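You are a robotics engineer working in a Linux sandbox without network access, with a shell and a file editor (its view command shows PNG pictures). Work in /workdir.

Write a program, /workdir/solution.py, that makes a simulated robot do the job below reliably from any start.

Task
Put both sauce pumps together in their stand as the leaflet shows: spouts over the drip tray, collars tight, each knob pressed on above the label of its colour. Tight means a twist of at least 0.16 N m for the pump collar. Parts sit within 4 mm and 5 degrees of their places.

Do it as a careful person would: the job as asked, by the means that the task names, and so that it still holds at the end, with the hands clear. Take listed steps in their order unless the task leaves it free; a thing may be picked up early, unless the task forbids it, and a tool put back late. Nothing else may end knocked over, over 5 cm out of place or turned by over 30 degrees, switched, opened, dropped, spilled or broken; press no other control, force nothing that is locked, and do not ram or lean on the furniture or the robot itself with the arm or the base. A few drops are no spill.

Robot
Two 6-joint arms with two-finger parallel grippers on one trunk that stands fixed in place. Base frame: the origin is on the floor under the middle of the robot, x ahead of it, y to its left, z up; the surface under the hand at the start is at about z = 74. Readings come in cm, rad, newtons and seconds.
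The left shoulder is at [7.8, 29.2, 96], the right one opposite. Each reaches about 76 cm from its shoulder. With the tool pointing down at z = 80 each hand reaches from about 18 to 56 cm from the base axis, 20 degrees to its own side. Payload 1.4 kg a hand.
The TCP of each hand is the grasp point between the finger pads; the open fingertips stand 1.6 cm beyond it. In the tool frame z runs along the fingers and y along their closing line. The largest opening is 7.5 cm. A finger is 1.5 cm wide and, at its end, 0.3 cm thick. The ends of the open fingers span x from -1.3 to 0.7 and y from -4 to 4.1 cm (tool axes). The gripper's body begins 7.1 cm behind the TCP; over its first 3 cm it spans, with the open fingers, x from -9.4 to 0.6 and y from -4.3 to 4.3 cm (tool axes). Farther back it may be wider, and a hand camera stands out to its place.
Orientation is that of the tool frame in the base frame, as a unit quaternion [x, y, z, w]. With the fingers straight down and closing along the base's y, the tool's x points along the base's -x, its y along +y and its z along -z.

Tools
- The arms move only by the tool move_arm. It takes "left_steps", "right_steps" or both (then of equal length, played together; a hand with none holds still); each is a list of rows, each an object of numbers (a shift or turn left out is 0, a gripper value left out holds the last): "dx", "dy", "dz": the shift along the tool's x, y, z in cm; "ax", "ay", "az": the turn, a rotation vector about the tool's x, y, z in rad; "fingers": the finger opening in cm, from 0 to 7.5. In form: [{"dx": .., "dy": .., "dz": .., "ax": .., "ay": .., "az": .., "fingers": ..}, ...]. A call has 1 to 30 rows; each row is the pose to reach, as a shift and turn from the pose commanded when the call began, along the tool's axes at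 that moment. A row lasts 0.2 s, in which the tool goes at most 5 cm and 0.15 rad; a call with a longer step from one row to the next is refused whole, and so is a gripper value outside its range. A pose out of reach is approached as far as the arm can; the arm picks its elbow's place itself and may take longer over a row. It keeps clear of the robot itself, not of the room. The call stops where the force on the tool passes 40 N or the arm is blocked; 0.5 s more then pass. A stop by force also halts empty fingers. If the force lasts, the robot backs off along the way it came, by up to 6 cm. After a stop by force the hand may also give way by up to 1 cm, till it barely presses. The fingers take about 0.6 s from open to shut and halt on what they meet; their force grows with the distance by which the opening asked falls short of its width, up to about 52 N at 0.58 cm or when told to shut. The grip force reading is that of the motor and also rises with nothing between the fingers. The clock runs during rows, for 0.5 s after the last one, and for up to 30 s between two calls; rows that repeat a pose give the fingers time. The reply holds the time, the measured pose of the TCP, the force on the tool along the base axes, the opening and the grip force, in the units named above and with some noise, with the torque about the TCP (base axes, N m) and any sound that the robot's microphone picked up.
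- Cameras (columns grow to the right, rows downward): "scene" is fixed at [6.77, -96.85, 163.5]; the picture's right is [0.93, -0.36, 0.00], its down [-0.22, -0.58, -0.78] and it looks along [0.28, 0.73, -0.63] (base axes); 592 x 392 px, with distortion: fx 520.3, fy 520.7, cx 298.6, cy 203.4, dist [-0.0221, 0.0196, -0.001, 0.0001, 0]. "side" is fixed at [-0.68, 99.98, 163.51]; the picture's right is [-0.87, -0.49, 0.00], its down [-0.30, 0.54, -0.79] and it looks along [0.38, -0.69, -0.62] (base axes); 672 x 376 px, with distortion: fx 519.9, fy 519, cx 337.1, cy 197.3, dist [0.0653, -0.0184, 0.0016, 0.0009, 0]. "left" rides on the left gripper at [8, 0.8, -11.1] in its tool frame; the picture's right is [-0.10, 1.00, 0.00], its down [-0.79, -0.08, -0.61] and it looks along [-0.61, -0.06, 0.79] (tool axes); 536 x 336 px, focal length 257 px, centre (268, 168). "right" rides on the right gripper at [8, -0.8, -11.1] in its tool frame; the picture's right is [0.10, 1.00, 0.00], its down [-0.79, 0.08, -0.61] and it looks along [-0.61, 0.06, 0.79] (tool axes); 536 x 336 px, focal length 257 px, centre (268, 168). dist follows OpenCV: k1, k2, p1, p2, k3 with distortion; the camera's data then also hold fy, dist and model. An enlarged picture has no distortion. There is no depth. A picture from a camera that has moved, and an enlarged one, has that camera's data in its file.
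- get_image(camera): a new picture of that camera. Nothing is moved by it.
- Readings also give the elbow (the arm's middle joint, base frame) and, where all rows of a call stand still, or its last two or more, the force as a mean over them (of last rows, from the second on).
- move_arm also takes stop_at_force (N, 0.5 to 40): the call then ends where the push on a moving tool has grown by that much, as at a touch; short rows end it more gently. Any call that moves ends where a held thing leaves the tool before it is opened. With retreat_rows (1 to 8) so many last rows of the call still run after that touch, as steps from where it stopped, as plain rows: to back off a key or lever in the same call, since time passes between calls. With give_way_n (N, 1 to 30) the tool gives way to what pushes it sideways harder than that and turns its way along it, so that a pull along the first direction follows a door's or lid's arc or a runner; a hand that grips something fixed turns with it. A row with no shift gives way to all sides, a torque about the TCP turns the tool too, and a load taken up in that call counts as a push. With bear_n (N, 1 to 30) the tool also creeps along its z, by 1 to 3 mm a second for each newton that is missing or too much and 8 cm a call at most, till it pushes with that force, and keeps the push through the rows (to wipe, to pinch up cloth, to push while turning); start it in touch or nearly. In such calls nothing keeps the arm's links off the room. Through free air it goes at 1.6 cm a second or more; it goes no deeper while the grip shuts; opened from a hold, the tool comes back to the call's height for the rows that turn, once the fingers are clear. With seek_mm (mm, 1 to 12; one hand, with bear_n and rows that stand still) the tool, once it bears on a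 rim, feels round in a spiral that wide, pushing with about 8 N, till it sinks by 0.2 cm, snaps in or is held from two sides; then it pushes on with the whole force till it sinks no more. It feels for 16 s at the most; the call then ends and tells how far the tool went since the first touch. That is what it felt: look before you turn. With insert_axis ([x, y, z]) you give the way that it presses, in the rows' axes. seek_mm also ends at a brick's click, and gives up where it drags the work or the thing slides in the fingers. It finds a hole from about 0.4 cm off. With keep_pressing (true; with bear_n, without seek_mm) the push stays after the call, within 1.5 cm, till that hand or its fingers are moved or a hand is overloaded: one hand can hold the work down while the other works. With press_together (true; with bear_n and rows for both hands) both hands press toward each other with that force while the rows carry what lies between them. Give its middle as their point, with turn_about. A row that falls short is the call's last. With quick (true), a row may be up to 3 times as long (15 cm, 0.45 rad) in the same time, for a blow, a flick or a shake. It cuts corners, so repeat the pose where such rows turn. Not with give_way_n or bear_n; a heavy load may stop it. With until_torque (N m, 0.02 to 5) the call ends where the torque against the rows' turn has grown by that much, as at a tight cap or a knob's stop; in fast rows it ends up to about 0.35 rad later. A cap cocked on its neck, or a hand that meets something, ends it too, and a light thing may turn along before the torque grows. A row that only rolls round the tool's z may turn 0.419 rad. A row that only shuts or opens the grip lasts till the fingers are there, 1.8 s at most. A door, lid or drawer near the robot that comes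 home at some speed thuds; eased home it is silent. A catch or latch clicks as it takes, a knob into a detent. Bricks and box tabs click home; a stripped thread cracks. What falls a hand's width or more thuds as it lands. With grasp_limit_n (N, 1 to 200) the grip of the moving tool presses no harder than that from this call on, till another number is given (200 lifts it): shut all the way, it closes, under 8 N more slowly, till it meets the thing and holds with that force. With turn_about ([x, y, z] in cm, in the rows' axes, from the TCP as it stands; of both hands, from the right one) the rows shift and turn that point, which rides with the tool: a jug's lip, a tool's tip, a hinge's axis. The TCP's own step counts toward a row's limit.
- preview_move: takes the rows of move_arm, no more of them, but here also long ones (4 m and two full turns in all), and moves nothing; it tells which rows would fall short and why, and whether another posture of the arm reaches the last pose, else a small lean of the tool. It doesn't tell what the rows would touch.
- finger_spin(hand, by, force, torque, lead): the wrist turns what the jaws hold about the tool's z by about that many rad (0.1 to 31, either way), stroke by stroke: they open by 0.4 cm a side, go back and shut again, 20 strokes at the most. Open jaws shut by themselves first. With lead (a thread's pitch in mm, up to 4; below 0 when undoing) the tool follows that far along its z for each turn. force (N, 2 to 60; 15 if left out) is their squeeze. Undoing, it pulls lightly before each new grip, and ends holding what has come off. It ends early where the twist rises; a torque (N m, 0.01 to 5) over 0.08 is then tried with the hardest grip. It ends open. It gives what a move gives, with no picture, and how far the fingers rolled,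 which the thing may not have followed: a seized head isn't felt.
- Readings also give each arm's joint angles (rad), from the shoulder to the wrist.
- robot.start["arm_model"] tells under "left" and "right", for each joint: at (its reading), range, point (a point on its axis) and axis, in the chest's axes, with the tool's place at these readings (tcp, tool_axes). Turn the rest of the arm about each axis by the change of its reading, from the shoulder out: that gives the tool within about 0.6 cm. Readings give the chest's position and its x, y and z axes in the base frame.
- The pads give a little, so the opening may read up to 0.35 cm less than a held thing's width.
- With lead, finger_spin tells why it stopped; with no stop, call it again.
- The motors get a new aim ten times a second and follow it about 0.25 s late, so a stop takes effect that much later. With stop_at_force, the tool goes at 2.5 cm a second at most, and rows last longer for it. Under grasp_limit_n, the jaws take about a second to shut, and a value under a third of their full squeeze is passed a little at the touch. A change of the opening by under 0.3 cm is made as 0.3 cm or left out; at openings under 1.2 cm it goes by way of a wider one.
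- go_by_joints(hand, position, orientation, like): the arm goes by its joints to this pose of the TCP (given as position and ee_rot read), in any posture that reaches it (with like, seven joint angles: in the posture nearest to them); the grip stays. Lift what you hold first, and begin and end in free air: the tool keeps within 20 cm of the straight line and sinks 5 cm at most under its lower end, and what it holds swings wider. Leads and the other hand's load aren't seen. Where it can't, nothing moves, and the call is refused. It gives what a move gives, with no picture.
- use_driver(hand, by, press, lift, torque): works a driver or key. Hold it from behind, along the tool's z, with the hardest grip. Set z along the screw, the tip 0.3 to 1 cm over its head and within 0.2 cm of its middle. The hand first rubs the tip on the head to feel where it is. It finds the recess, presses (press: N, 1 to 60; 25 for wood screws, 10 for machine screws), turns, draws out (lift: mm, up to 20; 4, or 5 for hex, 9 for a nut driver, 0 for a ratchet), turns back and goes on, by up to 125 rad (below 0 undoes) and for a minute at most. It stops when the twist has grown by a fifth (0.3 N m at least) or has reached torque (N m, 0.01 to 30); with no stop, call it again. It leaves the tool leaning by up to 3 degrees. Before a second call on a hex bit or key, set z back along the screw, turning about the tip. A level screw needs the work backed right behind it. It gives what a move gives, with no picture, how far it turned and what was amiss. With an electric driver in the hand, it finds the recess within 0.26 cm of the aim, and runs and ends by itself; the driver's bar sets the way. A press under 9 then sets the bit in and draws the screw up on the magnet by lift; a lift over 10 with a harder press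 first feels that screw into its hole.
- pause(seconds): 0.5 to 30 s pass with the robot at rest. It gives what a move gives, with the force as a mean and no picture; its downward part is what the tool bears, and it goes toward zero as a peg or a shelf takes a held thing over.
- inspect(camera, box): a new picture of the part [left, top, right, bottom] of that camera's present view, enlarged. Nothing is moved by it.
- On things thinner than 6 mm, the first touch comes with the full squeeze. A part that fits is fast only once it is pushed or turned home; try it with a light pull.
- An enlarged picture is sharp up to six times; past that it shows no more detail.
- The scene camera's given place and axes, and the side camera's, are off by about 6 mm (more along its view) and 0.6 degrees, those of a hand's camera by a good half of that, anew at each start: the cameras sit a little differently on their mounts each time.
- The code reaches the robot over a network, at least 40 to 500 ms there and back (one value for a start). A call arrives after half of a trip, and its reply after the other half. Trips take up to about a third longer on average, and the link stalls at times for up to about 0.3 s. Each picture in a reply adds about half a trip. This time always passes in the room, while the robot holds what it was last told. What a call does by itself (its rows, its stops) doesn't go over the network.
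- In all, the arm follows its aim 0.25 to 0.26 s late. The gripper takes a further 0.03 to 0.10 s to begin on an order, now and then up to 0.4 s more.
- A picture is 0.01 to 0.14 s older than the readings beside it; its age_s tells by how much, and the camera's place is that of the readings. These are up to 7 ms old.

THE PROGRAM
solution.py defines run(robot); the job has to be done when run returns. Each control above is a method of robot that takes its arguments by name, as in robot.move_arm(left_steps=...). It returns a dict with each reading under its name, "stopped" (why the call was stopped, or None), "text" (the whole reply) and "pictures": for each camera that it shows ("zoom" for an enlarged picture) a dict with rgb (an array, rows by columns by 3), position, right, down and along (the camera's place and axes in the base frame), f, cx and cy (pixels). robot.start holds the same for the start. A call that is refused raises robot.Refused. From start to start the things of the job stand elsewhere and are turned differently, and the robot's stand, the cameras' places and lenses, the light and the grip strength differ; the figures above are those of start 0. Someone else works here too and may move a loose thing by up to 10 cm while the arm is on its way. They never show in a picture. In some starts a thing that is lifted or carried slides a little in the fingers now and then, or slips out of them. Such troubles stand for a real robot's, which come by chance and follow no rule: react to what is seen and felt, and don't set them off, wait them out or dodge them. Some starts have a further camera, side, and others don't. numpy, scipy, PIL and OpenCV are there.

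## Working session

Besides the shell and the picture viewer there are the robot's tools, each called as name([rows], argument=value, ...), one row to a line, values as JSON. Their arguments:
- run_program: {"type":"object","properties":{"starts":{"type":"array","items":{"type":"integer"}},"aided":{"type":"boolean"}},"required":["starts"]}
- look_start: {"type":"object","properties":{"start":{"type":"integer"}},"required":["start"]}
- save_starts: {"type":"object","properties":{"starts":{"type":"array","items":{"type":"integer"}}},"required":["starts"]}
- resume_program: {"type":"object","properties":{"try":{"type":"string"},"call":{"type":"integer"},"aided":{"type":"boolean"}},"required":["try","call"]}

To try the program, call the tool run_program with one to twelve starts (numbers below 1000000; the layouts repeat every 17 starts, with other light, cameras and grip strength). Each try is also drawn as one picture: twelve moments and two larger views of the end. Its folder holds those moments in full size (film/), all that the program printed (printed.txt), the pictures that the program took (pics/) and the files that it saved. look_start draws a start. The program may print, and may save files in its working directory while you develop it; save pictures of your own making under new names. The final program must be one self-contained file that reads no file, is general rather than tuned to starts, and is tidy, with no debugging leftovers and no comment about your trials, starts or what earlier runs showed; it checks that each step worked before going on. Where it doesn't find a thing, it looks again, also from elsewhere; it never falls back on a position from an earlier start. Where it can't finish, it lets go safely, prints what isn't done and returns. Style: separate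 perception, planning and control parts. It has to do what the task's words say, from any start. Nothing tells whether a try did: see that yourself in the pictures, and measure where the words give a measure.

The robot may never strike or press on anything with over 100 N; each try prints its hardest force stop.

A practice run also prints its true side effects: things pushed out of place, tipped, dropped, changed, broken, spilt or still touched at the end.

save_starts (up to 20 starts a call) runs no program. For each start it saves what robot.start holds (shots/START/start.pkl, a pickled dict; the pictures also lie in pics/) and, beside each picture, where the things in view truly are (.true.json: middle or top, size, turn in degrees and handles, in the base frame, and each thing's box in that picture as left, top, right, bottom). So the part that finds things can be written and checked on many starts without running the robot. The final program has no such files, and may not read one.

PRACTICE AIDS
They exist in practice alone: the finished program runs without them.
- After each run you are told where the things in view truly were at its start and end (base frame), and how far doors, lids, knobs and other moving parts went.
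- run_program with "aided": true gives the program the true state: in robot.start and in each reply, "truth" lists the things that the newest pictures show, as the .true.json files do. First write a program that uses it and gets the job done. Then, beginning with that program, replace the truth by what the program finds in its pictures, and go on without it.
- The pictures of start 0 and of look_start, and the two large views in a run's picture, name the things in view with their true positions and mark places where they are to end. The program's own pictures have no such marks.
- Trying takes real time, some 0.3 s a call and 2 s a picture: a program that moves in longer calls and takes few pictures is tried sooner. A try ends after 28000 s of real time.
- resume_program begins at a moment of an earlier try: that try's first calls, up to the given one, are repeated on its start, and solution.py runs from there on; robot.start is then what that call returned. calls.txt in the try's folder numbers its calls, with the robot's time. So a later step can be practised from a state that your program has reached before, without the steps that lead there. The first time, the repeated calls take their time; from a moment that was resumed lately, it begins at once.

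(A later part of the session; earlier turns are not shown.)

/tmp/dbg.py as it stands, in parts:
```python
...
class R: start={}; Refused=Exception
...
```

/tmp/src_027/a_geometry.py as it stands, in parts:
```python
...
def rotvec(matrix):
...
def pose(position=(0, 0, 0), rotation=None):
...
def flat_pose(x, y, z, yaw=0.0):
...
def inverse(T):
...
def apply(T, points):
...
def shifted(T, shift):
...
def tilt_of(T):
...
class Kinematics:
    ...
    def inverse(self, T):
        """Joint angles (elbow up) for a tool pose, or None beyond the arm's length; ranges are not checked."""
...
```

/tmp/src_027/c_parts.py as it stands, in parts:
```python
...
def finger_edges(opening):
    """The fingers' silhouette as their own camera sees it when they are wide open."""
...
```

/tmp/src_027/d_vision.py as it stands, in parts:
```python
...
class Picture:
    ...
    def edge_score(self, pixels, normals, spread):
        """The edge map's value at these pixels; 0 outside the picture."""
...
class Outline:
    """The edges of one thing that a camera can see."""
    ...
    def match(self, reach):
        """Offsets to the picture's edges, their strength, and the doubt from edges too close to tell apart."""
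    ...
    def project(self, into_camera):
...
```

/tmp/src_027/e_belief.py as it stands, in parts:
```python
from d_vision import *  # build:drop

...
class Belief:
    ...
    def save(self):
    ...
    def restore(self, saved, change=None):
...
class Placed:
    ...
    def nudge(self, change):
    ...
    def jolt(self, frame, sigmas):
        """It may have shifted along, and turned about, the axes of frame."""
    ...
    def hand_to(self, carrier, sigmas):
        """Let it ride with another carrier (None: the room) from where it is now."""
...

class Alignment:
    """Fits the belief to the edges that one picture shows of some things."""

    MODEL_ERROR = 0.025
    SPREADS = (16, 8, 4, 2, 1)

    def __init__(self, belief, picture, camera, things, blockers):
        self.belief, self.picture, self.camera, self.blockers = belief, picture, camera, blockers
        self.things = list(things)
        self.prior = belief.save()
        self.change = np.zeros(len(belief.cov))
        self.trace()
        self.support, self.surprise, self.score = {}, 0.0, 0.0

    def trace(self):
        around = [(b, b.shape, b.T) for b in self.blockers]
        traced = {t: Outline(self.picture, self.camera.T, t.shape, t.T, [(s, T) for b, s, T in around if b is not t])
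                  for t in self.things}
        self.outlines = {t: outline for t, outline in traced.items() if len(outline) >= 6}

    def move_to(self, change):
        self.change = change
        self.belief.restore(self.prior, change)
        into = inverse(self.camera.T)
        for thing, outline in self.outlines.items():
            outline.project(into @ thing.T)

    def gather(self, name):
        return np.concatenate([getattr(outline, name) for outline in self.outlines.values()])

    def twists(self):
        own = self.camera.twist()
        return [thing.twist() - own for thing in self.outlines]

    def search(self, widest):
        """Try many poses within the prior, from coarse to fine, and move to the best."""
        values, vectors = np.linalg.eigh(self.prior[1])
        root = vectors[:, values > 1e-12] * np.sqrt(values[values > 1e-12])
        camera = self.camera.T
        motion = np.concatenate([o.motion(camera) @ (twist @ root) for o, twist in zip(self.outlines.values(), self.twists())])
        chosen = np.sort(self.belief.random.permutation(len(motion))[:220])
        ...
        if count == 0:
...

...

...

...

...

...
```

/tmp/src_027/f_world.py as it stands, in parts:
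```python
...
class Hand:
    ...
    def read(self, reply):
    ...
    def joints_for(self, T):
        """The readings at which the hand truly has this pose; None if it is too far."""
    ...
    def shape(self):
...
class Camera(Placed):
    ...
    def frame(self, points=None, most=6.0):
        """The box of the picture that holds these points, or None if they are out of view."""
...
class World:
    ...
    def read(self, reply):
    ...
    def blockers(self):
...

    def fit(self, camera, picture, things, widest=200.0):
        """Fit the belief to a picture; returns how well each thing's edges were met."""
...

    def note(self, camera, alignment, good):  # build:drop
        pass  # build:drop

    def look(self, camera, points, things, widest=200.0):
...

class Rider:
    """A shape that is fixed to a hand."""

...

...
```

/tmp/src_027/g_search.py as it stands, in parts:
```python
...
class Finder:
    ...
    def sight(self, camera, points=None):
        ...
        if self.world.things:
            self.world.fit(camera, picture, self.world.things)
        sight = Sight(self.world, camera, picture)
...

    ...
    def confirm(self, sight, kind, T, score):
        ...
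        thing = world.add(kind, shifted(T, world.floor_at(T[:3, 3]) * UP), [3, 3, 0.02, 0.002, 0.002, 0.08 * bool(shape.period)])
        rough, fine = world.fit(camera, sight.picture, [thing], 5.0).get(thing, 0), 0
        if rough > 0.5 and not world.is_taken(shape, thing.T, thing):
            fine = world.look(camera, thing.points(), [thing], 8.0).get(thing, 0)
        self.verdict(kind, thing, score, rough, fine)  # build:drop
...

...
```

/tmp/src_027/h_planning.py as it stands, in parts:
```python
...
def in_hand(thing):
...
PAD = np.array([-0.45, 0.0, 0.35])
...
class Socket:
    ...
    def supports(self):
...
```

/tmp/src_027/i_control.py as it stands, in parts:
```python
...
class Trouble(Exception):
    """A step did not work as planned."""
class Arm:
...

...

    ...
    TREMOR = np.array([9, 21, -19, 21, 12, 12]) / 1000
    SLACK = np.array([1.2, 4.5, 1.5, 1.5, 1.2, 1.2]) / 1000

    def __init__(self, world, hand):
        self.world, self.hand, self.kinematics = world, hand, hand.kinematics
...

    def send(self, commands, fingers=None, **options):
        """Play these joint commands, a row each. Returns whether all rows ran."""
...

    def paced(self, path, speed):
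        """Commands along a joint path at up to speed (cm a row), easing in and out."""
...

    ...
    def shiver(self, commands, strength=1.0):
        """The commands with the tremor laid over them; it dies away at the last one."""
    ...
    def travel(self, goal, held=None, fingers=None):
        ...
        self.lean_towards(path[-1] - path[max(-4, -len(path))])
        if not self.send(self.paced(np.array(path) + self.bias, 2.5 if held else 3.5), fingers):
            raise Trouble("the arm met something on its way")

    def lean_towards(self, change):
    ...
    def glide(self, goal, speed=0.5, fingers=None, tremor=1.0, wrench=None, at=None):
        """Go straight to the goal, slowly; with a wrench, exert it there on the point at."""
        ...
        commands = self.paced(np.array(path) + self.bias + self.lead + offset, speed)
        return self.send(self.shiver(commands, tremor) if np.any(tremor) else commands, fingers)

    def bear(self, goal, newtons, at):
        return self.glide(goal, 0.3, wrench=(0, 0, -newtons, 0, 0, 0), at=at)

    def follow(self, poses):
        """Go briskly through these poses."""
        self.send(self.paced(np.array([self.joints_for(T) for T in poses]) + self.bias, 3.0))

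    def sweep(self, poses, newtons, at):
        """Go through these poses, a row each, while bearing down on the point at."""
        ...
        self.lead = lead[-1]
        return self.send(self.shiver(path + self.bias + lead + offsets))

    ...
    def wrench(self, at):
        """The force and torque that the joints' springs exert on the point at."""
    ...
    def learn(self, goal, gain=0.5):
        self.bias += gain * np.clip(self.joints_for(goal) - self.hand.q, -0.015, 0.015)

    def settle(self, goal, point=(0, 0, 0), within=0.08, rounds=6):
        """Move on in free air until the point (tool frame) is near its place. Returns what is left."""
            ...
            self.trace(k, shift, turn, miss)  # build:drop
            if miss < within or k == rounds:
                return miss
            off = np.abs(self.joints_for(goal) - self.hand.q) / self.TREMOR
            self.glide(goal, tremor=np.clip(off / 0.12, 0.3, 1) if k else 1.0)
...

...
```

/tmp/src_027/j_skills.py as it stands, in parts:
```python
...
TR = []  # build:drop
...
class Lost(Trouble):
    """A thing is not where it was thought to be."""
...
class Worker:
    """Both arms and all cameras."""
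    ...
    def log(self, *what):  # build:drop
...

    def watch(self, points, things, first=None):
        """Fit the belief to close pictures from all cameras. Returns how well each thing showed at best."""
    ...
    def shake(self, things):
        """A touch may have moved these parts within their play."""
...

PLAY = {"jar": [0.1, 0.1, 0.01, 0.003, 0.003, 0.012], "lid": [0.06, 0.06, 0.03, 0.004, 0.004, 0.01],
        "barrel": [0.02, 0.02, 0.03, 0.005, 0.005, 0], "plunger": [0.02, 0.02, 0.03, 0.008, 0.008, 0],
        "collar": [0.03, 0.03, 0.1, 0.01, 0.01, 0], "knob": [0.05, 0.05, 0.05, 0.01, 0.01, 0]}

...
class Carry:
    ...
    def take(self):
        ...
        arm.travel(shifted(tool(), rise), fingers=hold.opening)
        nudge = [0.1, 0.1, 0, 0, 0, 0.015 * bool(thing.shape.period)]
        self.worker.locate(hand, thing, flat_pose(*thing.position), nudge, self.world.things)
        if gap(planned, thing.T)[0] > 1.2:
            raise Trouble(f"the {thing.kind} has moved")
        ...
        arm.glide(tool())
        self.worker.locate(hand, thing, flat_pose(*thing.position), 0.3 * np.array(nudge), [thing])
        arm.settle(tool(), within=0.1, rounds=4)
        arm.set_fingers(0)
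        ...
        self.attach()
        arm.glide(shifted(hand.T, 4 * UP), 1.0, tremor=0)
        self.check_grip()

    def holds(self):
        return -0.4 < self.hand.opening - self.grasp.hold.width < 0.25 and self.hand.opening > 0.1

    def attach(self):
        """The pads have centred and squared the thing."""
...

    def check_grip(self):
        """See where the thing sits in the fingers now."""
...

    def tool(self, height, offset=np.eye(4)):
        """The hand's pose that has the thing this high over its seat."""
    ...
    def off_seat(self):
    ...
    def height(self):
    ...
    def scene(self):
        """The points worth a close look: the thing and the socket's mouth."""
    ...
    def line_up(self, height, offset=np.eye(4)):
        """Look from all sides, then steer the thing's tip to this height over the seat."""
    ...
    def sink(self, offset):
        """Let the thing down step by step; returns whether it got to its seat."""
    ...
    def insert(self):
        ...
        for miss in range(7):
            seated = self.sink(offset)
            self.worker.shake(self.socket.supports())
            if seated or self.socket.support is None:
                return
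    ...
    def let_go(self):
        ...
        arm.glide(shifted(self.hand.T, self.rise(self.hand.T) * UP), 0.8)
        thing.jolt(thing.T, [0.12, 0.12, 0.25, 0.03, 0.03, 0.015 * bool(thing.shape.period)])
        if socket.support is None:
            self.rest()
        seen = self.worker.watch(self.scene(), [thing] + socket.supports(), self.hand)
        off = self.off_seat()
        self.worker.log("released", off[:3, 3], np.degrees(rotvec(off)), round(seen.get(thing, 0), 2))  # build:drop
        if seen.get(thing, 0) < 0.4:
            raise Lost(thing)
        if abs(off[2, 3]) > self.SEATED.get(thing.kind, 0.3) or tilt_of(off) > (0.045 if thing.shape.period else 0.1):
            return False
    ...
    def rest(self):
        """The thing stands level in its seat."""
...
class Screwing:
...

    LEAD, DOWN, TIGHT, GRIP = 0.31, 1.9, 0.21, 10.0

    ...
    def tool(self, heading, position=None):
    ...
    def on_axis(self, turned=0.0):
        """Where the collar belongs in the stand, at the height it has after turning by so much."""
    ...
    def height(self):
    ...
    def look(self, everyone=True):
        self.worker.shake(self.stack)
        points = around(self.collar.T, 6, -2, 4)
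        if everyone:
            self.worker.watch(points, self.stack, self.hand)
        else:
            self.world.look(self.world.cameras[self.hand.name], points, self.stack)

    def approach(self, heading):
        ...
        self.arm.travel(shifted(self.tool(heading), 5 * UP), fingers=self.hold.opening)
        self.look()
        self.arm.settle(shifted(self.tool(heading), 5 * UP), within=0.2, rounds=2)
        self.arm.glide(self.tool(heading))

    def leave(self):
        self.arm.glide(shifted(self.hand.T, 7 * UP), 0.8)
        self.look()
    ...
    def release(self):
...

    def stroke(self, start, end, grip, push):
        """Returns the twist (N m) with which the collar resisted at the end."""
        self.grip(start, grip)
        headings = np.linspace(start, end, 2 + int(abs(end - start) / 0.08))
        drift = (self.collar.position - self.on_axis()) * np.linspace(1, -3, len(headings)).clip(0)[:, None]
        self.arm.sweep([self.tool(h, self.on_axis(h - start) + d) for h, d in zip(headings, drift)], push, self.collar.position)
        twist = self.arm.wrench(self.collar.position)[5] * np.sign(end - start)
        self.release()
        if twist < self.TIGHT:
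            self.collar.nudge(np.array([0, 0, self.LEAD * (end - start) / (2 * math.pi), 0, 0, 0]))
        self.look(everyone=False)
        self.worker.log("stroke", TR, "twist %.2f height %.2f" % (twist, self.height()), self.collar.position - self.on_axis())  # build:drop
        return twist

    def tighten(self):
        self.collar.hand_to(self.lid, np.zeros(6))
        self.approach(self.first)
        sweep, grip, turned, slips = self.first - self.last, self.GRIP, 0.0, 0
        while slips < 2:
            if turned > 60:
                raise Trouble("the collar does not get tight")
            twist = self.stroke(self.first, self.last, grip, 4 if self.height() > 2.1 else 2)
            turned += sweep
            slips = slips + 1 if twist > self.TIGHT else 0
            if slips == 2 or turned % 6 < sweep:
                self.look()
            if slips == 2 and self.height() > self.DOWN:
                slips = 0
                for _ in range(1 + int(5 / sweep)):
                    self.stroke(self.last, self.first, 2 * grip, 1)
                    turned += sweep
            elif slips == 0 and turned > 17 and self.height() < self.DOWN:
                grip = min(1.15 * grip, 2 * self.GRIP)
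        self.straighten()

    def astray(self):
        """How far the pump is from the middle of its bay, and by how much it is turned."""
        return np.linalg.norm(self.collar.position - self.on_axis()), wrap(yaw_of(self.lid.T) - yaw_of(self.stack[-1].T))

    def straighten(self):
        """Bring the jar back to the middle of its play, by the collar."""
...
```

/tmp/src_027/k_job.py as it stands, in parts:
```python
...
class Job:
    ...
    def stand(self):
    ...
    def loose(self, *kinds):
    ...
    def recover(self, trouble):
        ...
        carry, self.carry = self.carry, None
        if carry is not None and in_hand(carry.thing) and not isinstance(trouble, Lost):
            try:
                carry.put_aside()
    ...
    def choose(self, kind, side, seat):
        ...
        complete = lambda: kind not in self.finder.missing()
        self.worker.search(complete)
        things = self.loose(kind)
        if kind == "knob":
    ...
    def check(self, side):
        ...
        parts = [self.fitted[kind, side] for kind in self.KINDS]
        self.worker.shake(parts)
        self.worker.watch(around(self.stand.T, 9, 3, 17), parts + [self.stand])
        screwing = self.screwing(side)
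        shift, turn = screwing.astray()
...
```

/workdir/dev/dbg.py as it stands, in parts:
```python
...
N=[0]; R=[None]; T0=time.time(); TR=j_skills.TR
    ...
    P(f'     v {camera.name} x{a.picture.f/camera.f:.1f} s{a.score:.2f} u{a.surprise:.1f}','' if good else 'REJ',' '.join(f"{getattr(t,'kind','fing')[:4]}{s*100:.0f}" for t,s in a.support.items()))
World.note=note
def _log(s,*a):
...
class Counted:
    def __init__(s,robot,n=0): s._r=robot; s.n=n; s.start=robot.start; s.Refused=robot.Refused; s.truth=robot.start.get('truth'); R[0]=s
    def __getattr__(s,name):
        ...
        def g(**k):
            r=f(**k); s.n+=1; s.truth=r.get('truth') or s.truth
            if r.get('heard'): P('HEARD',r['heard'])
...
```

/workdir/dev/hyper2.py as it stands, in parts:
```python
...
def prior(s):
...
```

```bash
cd /workdir; python3 - <<'E'
import re
def sub(path,a,b,count=1):
    s=open(path).read(); assert a in s,(path,a); open(path,'w').write(s.replace(a,b,count))
p='src/e_belief.py'; s=open(p).read()
s=s[:s.index('class Alignment:')]+'''class Alignment:
    """Fits the belief to the edges of some things in several views (a picture for each camera) at once."""

    MODEL_ERROR = 0.025
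    SPREADS = (16, 8, 4, 2, 1)

    def __init__(self, belief, views, things, blockers):
        self.belief, self.views, self.blockers = belief, views, blockers
        self.things = list(things)
        self.prior = belief.save()
        self.change = np.zeros(len(belief.cov))
        self.trace()
        self.met, self.support, self.surprise, self.score = {}, {}, 0.0, 0.0

    def trace(self):
        around = [(b, b.shape, b.T) for b in self.blockers]
        traced = {(camera, t): Outline(picture, camera.T, t.shape, t.T, [(s, T) for b, s, T in around if b is not t])
                  for camera, picture in self.views.items() for t in self.things}
        self.outlines = {key: outline for key, outline in traced.items() if len(outline) >= 6}

    def move_to(self, change):
        self.change = change
        self.belief.restore(self.prior, change)
        for (camera, thing), outline in self.outlines.items():
            outline.project(inverse(camera.T) @ thing.T)

    def samples(self, root):
        """For each view: its picture, and some edge points with their normals and their motion along root."""
        for camera, picture in self.views.items():
            parts = [(o.pixels, o.normals, o.motion(camera.T) @ ((thing.twist() - camera.twist()) @ root))
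                     for (seen_by, thing), o in self.outlines.items() if seen_by is camera]
            if parts:
                pixels, normals, motion = map(np.concatenate, zip(*parts))
                chosen = np.sort(self.belief.random.permutation(len(pixels))[:220 if len(self.views) == 1 else 130])
                yield picture, pixels[chosen], normals[chosen], motion[chosen].reshape(-1, root.shape[1])

    def search(self, widest):
        """Try many poses within the prior, from coarse to fine, and move to the best."""
        values, vectors = np.linalg.eigh(self.prior[1])
        root = vectors[:, values > 1e-12] * np.sqrt(values[values > 1e-12])
        samples = list(self.samples(root))
        motion = np.vstack([sample[-1] for sample in samples])
        _, sizes, modes = np.linalg.svd(motion / math.sqrt(len(motion) / 2), full_matrices=False)
        count = min(8, int((sizes > 0.7).sum()))
        if count == 0:
            return 0.0
        sizes, modes = sizes[:count], modes[:count]
        here = modes @ np.linalg.lstsq(root, self.change, rcond=None)[0]
        best, width = np.zeros((1, count)), np.minimum(1.5, widest / sizes)
        for spread in [s for s in self.SPREADS if s <= max(1, min(widest, sizes[0]) / 2)] + [1]:
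            tries = best[self.belief.random.integers(len(best), size=900)]
            tries = np.vstack([best, tries + width * self.belief.random.normal(size=tries.shape)])
            score = -0.25 * ((tries + here) ** 2).sum(1)
            for picture, pixels, normals, motion in samples:
                moved = pixels + (tries @ (modes @ motion.T)).reshape(len(tries), -1, 2)
                score += 40 * min(1.0, len(pixels) / 120) ** 0.5 * picture.edge_score(moved, normals, spread).mean(1)
            best = self.distinct(tries[np.argsort(-score)[:80]], sizes / spread)
            width = np.minimum(0.7, 0.6 * spread / sizes)
        self.move_to(self.change + root @ modes.T @ best[0])
        return float(np.linalg.norm(best[0] * sizes))

    @staticmethod
    def distinct(ranked, scale, most=6):
        kept = [ranked[0]]
        for candidate in ranked[1:]:
            if len(kept) < most and np.linalg.norm((np.array(kept) - candidate) * scale, axis=1).min() > 1.0:
                kept.append(candidate)
        return np.array(kept)

    def step(self, reach):
        """One robust Gauss-Newton step towards the nearest edges."""
        n = len(self.change)
        information, pull = np.zeros((n, n)), np.zeros(n)
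        for (camera, thing), outline in self.outlines.items():
            offset, strength, doubt = outline.match(reach)
            scale, twist = outline.picture.f / outline.local[:, 2], thing.twist() - camera.twist()
            tolerance = np.maximum(0.7 * reach, 1.5 * self.MODEL_ERROR * scale)
            trust = strength / (1 + (offset / tolerance) ** 2) ** 2
            company = np.bincount(outline.runs, trust)[outline.runs]
            weight = trust / (0.3 + company * (0.04 + doubt ** 2 + (self.MODEL_ERROR * scale) ** 2))
            rows = np.einsum("ni,nij->nj", outline.normals, outline.motion(camera.T))
            information += twist.T @ ((rows.T * weight) @ rows) @ twist
            pull += twist.T @ (rows.T @ (weight * offset))
            self.met[camera, thing] = float(np.mean(strength * (np.abs(offset) < np.maximum(1.2, 0.05 * scale))))
        cov = self.prior[1]
        blend_in = np.linalg.inv(np.eye(n) + information @ cov)
        dual = blend_in @ (pull + information @ self.change)
        self.move_to(cov @ dual)
        self.surprise = math.sqrt(max(0.0, dual @ self.change))
        self.posterior = (cov @ blend_in + blend_in.T @ cov) / 2

    def share_met(self, things):
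        """What share of these things' edges the pictures bear out."""
        keys = [key for key in self.met if key[1] in things]
        return float(np.average([self.met[key] for key in keys], weights=[len(self.outlines[key]) ** 0.7 for key in keys]))

    def run(self, widest=200.0):
        for _ in range(2):
            moved = self.search(widest) if self.outlines else 0
            if moved > 3:
                self.trace()
            if moved < 10:
                break
            widest = 0.25 * moved + 2
        if self.outlines:
            for reach in (3.0, 2.0, 1.5, 1.2, 1.2):
                self.step(reach)
            self.support = {thing: self.share_met([thing]) for _, thing in self.met}
            self.score = self.share_met(self.things)
        return self

    def accept(self):
        self.belief.cov = self.posterior

    def reject(self):
        self.belief.restore(self.prior)
'''
open(p,'w').write(s)

p='src/f_world.py'; s=open(p).read()
a=s.index('    def fit(self, camera'); b=s.index('class Rider')
s=s[:a]+'''    def views(self, points, cameras=None):
        """Close pictures of these points, from each camera that has them in view."""
        boxes = {camera: camera.frame(points) for camera in cameras or self.cameras.values()}
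        return {camera: self.picture(camera, box) for camera, box in boxes.items() if box is not None}

    def align(self, views, things, widest=200.0):
        alignment = Alignment(self.belief, views, things, self.blockers()).run(widest)
        good = alignment.score > 0.3 and alignment.surprise < 6 + len(views)
        self.note(alignment, good)  # build:drop
        if good:
            alignment.accept()
        else:
            alignment.reject()
            alignment.score, alignment.support = 0.0, dict.fromkeys(alignment.support, 0.0)
        return alignment

    def fit(self, views, things, widest=200.0):
        """Fit the belief to the views; returns, for each thing in sight, how well its edges were met."""
        return self.align(views, things, widest).support

    def refit(self, views, things, loosen):
        """Fit things that may have moved; loosen(scale) widens the belief by so many times what is usual.

        A wider guess counts only where it explains the views clearly better.
        """
        before, outcomes = self.belief.save(), []
        for k, scale in enumerate((1, 3, 8)):
            self.belief.restore(before)
            loosen(scale)
            alignment = self.align(views, things)
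            outcomes.append((alignment.score - 0.05 * k, self.belief.save(), alignment.support))
            if min(alignment.support.values(), default=1) > 0.68:
                break
        _, after, support = max(outcomes, key=lambda outcome: outcome[0])
        self.belief.restore(after)
        return support

    def note(self, alignment, good):  # build:drop
        pass  # build:drop

    def find_fingers(self, hand):
        """Fit the hand's camera to its own open fingers."""
        views = self.views(apply(hand.T, [(0, y, z) for y in (-6, 6) for z in (-3.5, 3.5)]), [self.cameras[hand.name]])
        alignment = Alignment(self.belief, views, [Rider(finger_edges(hand.opening), hand)], []).run()
        self.note(alignment, alignment.score > 0.6)  # build:drop
        if alignment.score > 0.6:
            alignment.accept()
        else:
            alignment.reject()


'''+s[b:]
open(p,'w').write(s)

p='src/g_search.py'
sub(p,'self.world.fit(camera, picture, self.world.things)','self.world.fit({camera: picture}, self.world.things)')
sub(p,'world.fit(camera, sight.picture, [thing], 5.0)','world.fit({camera: sight.picture}, [thing], 5.0)')
sub(p,'world.look(camera, thing.points(), [thing], 8.0)','world.fit(world.views(thing.points(), [camera]), [thing], 8.0)')

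p='src/i_control.py'
sub(p,'''1.2, 1.2]) / 1000
''','''1.2, 1.2]) / 1000
    MOST_BIAS = np.array([8, 20, 20, 40, 25, 12]) / 1000
''')
sub(p,'''        if not self.send(self.paced(np.array(path) + self.bias, 2.5 if held else 3.5), fingers):
            raise Trouble("the arm met something on its way")
''','''        self.go(self.paced(np.array(path) + self.bias, 2.5 if held else 3.5), fingers)
''')
sub(p,'''    def paced(self''','''    def go(self, commands, fingers=None):
        if not self.send(commands, fingers):
            raise Trouble("the arm was stopped on its way")

    def paced(self''')
sub(p,'''        return self.send(self.shiver(commands, tremor) if np.any(tremor) else commands, fingers)''','''        self.go(self.shiver(commands, tremor) if np.any(tremor) else commands, fingers)''')
sub(p,'''        return self.glide(goal, 0.3, wrench''','''        self.glide(goal, 0.3, wrench''')
sub(p,'''        self.send(self.paced(np.array([self.joints_for(T) for T in poses]) + self.bias, 3.0))''','''        self.go(self.paced(np.array([self.joints_for(T) for T in poses]) + self.bias, 3.0))''')
sub(p,'''        return self.send(self.shiver(path + self.bias + lead + offsets))''','''        return self.send(self.shiver(path + self.bias + lead + offsets)[[*range(len(path) - 1), -1]])''')
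sub(p,'''        self.bias += gain * np.clip(self.joints_for(goal) - self.hand.q, -0.015, 0.015)''','''        step = gain * np.clip(self.joints_for(goal) - self.hand.q, -0.015, 0.015)
        self.bias = np.clip(self.bias + step, -self.MOST_BIAS, self.MOST_BIAS)''')
sub(p,'''            if miss < within or k == rounds:
                return miss
''','''            if k > 1 and miss > 0.9:
                raise Trouble("something holds the hand back")
            if miss < within or k == rounds:
                return miss
''')

p='src/j_skills.py'; s=open(p).read()
a=s.index('    def watch(self'); b=s.index('PLAY = {')
s=s[:a]+'''    def review(self, views, things):
        """Fit parts that a touch may have moved within their play."""
        def loosen(scale):
            for thing in things:
                thing.jolt(thing.T, scale * np.array(PLAY.get(thing.kind, np.zeros(6))))
        return self.world.refit(views, things, loosen)

    def locate(self, views, thing, frame, sigmas):
        """Find a thing that may have moved by about sigmas, along and about the axes of frame."""
        support = self.world.refit(views, [thing], lambda scale: thing.jolt(frame, scale * np.array(sigmas)))
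        if support.get(thing, 1) < 0.42:
            raise Lost(thing)


'''+s[b:]
open(p,'w').write(s)
sub(p,'''PLAY = {"jar": [0.1, 0.1, 0.01, 0.003, 0.003, 0.012], "lid": [0.06, 0.06, 0.03, 0.004, 0.004, 0.01],
        "barrel": [0.02, 0.02, 0.03, 0.005, 0.005, 0], "plunger": [0.02, 0.02, 0.03, 0.008, 0.008, 0],
        "collar": [0.03, 0.03, 0.1, 0.01, 0.01, 0], "knob": [0.05, 0.05, 0.05, 0.01, 0.01, 0]}''',
'''PLAY = {"jar": [0.06, 0.06, 0.004, 0.001, 0.001, 0.008], "lid": [0.04, 0.04, 0.015, 0.002, 0.002, 0.01],
        "barrel": [0.01, 0.01, 0.015, 0.002, 0.002, 0], "plunger": [0.01, 0.01, 0.02, 0.004, 0.004, 0],
        "collar": [0.02, 0.02, 0.05, 0.005, 0.005, 0], "knob": [0.03, 0.03, 0.03, 0.005, 0.005, 0]}''')
sub(p,'''        nudge = [0.1, 0.1, 0, 0, 0, 0.015 * bool(thing.shape.period)]
        self.worker.locate(hand, thing, flat_pose(*thing.position), nudge, self.world.things)
''','''        views = self.world.views(thing.points())
        self.world.fit(views, [other for other in self.world.things if other is not thing])
        self.worker.locate(views, thing, flat_pose(*thing.position), [0.1, 0.1, 0, 0, 0, 0.015 * bool(thing.shape.period)])
''')
sub(p,'''        self.worker.locate(hand, thing, flat_pose(*thing.position), 0.3 * np.array(nudge), [thing])
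''','''        self.world.fit(self.world.views(thing.points(), [self.world.cameras[hand.name]]), [thing])
''')
sub(p,'''        arm.glide(shifted(hand.T, 4 * UP), 1.0, tremor=0)
        self.check_grip()
''','''        arm.glide(shifted(hand.T, 4 * UP), 1.0, tremor=0)
''')
s=open(p).read()
a=s.index('    def check_grip'); b=s.index('    def tool(self, height')
s=s[:a]+'''    def look(self):
        """See from all sides where the socket is, and where the thing sits in the fingers now."""
        if not self.holds():
            raise Lost(self.thing)
        views = self.world.views(self.scene())
        self.worker.review(views, self.socket.supports())
        self.worker.locate(views, self.thing, self.hand.T @ pose(PAD), self.SLIP)
        self.worker.log("in hand", (self.thing.value @ self.grasp.tool)[:3, 3], np.degrees(rotvec(self.thing.value @ self.grasp.tool)))  # build:drop

'''+s[b:]
open(p,'w').write(s)
sub(p,'''        self.check_grip()
        if self.socket.support is not None:
            self.worker.watch(self.scene(), [self.thing] + self.socket.supports(), self.hand)
            self.arm.settle(self.tool(height, offset), apply(self.thing.value, self.socket.tip * UP), 0.07)
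            self.worker.log("lined up", TR, self.off_seat()[:3, 3], 10 * self.thing.doubt(self.socket.support, self.thing.T)[:3])  # build:drop
''','''        self.look()
        self.arm.settle(self.tool(height, offset), apply(self.thing.value, self.socket.tip * UP), 0.07)
        self.worker.log("lined up", TR, self.off_seat()[:3, 3], 10 * self.thing.doubt(self.socket.support, self.thing.T)[:3])  # build:drop
''')
sub(p,'''        self.check_grip()
        self.world.look(self.world.cameras[self.hand.name], self.scene(), [self.thing] + socket.supports())
        arm.glide(self.tool(mouth + 0.8))
        arm.learn(self.tool(mouth + 0.8))
        self.line_up(mouth + 0.5)
''','''        self.look()
        arm.glide(self.tool(mouth + 0.8))
        arm.learn(self.tool(mouth + 0.8))
        if socket.support is not None:
            self.line_up(mouth + 0.5)
''')
sub(p,'''            seated = self.sink(offset)
            self.worker.shake(self.socket.supports())
            if seated or self.socket.support is None:''','''            if self.sink(offset) or self.socket.support is None:''')
sub(p,'''        thing.jolt(thing.T, [0.12, 0.12, 0.25, 0.03, 0.03, 0.015 * bool(thing.shape.period)])
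        if socket.support is None:
            self.rest()
        seen = self.worker.watch(self.scene(), [thing] + socket.supports(), self.hand)
        off = self.off_seat()
        self.worker.log("released", off[:3, 3], np.degrees(rotvec(off)), round(seen.get(thing, 0), 2))  # build:drop
        if seen.get(thing, 0) < 0.4:
            raise Lost(thing)
''','''        sway = np.array([0.12, 0.12, 0.25, 0.03, 0.03, 0.015 * bool(thing.shape.period)])
        if socket.support is None:
            thing.jolt(thing.T, 3 * sway)
            self.rest()
            sway[2:5] = 0
        views = self.world.views(self.scene())
        self.worker.review(views, socket.supports())
        self.worker.locate(views, thing, thing.T, sway)
        off = self.off_seat()
        self.worker.log("released", off[:3, 3], np.degrees(rotvec(off)))  # build:drop
''')
sub(p,'''        self.worker.shake(self.stack)
        points = around(self.collar.T, 6, -2, 4)
        if everyone:
            self.worker.watch(points, self.stack, self.hand)
        else:
            self.world.look(self.world.cameras[self.hand.name], points, self.stack)
''','''        cameras = None if everyone else [self.world.cameras[self.hand.name]]
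        self.worker.review(self.world.views(around(self.collar.T, 6, -2, 4), cameras), self.stack)
''')
s=open(p).read()
a=s.index('    def stroke(self'); b=s.index('    def astray')
s=s[:a]+'''    def stroke(self, start, end, grip, push):
        """Returns the twist (N m) that the arm's springs held at the end."""
        self.grip(start, grip)
        headings = np.linspace(start, end, 2 + int(abs(end - start) / 0.08))
        drift = (self.collar.position - self.on_axis()) * np.linspace(1, -3, len(headings)).clip(0)[:, None]
        self.arm.sweep([self.tool(h, self.on_axis(h - start) + d) for h, d in zip(headings, drift)], push, self.collar.position)
        twist = self.arm.wrench(self.collar.position)[5] * np.sign(end - start)
        self.release()
        sinking = self.LEAD * (end - start) / (2 * math.pi)
        self.collar.nudge(np.array([0, 0, max(sinking, min(0, self.HOME - self.height())), 0, 0, 0]))
        self.look(everyone=False)
        self.worker.log("stroke", TR, "grip %.0f twist %.2f height %.2f" % (grip, twist, self.height()), self.collar.position - self.on_axis())  # build:drop
        return twist

    def tighten(self):
        self.collar.hand_to(self.lid, np.zeros(6))
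        self.approach(self.first)
        grip, turned, slips, free = self.GRIP, 0.0, 0, [0.1]
        while slips < 2:
            if turned > 60:
                raise Trouble("the collar does not get tight")
            home = self.height() < self.HOME + 0.04
            last = max(self.last, self.first - 0.8) if home else self.last
            twist = self.stroke(self.first, last, grip, 4 if self.height() > 2.1 else 2)
            turned += self.first - last
            slips = slips + 1 if twist > np.median(free) + self.TIGHT else 0
            if not home and not slips:
                free.append(twist)
            if slips == 2 or turned % 6 < self.first - last:
                self.look()
            if slips == 2 and self.height() > self.HOME + 0.2:
                slips = 0
                turned += self.back_off()
            elif home and not slips and turned > 15:
                grip = min(1.15 * grip, 1.6 * self.GRIP)
        self.straighten()

    def back_off(self):
        """Undo a collar that has jammed on its way; returns by how much."""
        strokes = 1 + int(5 / (self.first - self.last))
        for _ in range(strokes):
            self.stroke(self.last, self.first, 2 * self.GRIP, 1)
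        return strokes * (self.first - self.last)

'''+s[b:]
open(p,'w').write(s)
sub(p,'LEAD, DOWN, TIGHT, GRIP = 0.31, 1.9, 0.21, 10.0','LEAD, HOME, TIGHT, GRIP = 0.31, 1.7, 0.19, 10.0')
sub(p,'''            self.release()
        self.leave()''','''            self.release()
            self.lid.value = inverse(self.lid.carrier.T) @ moved @ self.lid.T
            self.lid.jolt(self.collar.T, [0.1, 0.1, 0, 0, 0, 0.025])
        self.leave()''')
p='src/k_job.py'
sub(p,'''        self.worker.shake(parts)
        self.worker.watch(around(self.stand.T, 9, 3, 17), parts + [self.stand])
''','''        self.worker.review(self.world.views(around(self.stand.T, 9, 3, 17)), parts + [self.stand])
''')
sub(p,'''        if carry is not None and in_hand(carry.thing) and not isinstance(trouble, Lost):
            try:''','''        if carry is not None and in_hand(carry.thing) and not carry.holds():
            trouble = Lost(carry.thing)
        elif carry is not None and in_hand(carry.thing) and not isinstance(trouble, Lost):
            try:''')
sub(p,'''        self.worker.search(complete)
        things = self.loose(kind)''','''        self.worker.search(complete)
        things = self.loose(kind) if complete() else []''')

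p='dev/dbg.py'; s=open(p).read()
a=s.index('def note('); b=s.index('World.note=note')
s=s[:a]+'''def note(self,a,good):
    if not a.views or not a.things: return
    N[0]+=1; ims=[]
    for c,pic in a.views.items():
        im=pic.rgb[...,::-1].copy()
        for (cc,t),o in a.outlines.items():
            for p in o.pixels if cc is c else (): cv2.circle(im,tuple(np.rint(p*16).astype(int)),11,(0,255,0) if good else (0,0,255),-1,cv2.LINE_AA,4)
        ims.append(cv2.resize(im,(im.shape[1]*336//im.shape[0],336),interpolation=cv2.INTER_AREA))
    cv2.imwrite(f'v{R[0].n:04d}_{N[0]:04d}.jpg',np.hstack(ims),[1,80])
    name=lambda t:getattr(t,'kind','fing')[:4]
    P(f'     v{N[0]} {"".join(c.name[:2] for c in a.views)} s{a.score:.2f} u{a.surprise:.1f}','' if good else 'REJ',' '.join(name(t)+'/'.join('%.0f'%(100*m) for (c,tt),m in a.met.items() if tt is t) for t in list(a.support)[:5]))
def audit(world):
    """compare the belief with the truth, where there is one"""
    out=[]
    for t in world.things:
        c=[x for x in R[0].truth or () if x['name'].endswith(t.kind) and any(k in x['name'] for k in('pump','sauce','drip')) and t.kind in CENTRE]
        if c and R[0].n-R[0].told<6:
            p=apply(t.T,CENTRE[t.kind]); x=min(c,key=lambda x:np.linalg.norm(p-x['centre'])); d=x['centre']-p
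            if np.linalg.norm(d)<12: out.append((t,d,x))
    return out
CENTRE=dict(jar=(0,0,4),lid=(-1.85,0,2.8),barrel=(0,0,5.05),plunger=(0,0,6.7),tray=(0,0,.9),collar=(0,0,1.4),knob=(0,0,1.5))
_locate=Worker.locate
def locate(s,views,thing,*a):
    try: _locate(s,views,thing,*a)
    finally:
        A=audit(s.world); off=np.median([d for _,d,_ in A],0) if len(A)>2 else 0
        for t,d,x in A:
            if t is thing: P('     truth' if np.linalg.norm(d-off)<.35 else 'OFF TRUTH',t.kind,(d-off),'tilt',x.get('tilt'),round(np.degrees(tilt_of(t.T))))
Worker.locate=locate
'''+s[b:]
s=s.replace("s.truth=robot.start.get('truth'); R[0]=s","s.truth=robot.start.get('truth'); s.told=n; R[0]=s")
s=s.replace("s.n+=1; s.truth=r.get('truth') or s.truth","s.n+=1\n            if r.get('truth'): s.truth=[x for x in (s.truth or ()) if s.n-s.told<2 and not any(x['name']==y['name'] and np.linalg.norm(np.subtract(x['centre'],y['centre']))<1.5 for y in r['truth'])]+r['truth']; s.told=s.n")
open(p,'w').write(s)
E
cat > dev/build.py <<'E'
import glob,re,sys
parts=[]
for p in sorted(glob.glob('/workdir/src/?_*.py')):
    lines=[l for l in open(p).read().split('\n') if not l.endswith('# build:drop')]
    parts.append('\n'.join(lines).strip('\n'))
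s='\n\n\n'.join(parts)+'\n'
s=re.sub(r'\n{4,}','\n\n\n',s); s=re.sub(r'\n\n\n(?= )','\n\n',s)
open(sys.argv[1] if len(sys.argv)>1 else '/workdir/solution.py','w').write(s)
compile(s,'solution','exec'); print(s.count('\n'),'lines')
E
cp solution.py dev/stub.py; python3 dev/build.py /tmp/built.py; python3 -m pyflakes /tmp/built.py 2>&1 | head; grep -n "\.look(\|\.watch(\|shake" src/*.py; timeout 100 python3 -c "
import sys; sys.path.insert(0,'dev')
from dbg import *"
```

```text
2433 lines
python3.13: No module named pyflakes
src/j_skills.py:206:        self.look()
src/j_skills.py:214:        self.look()
src/j_skills.py:339:        self.look()
src/j_skills.py:345:        self.look()
src/j_skills.py:369:        self.look(everyone=False)
src/j_skills.py:388:                self.look()
src/j_skills.py:411:            self.look()
```

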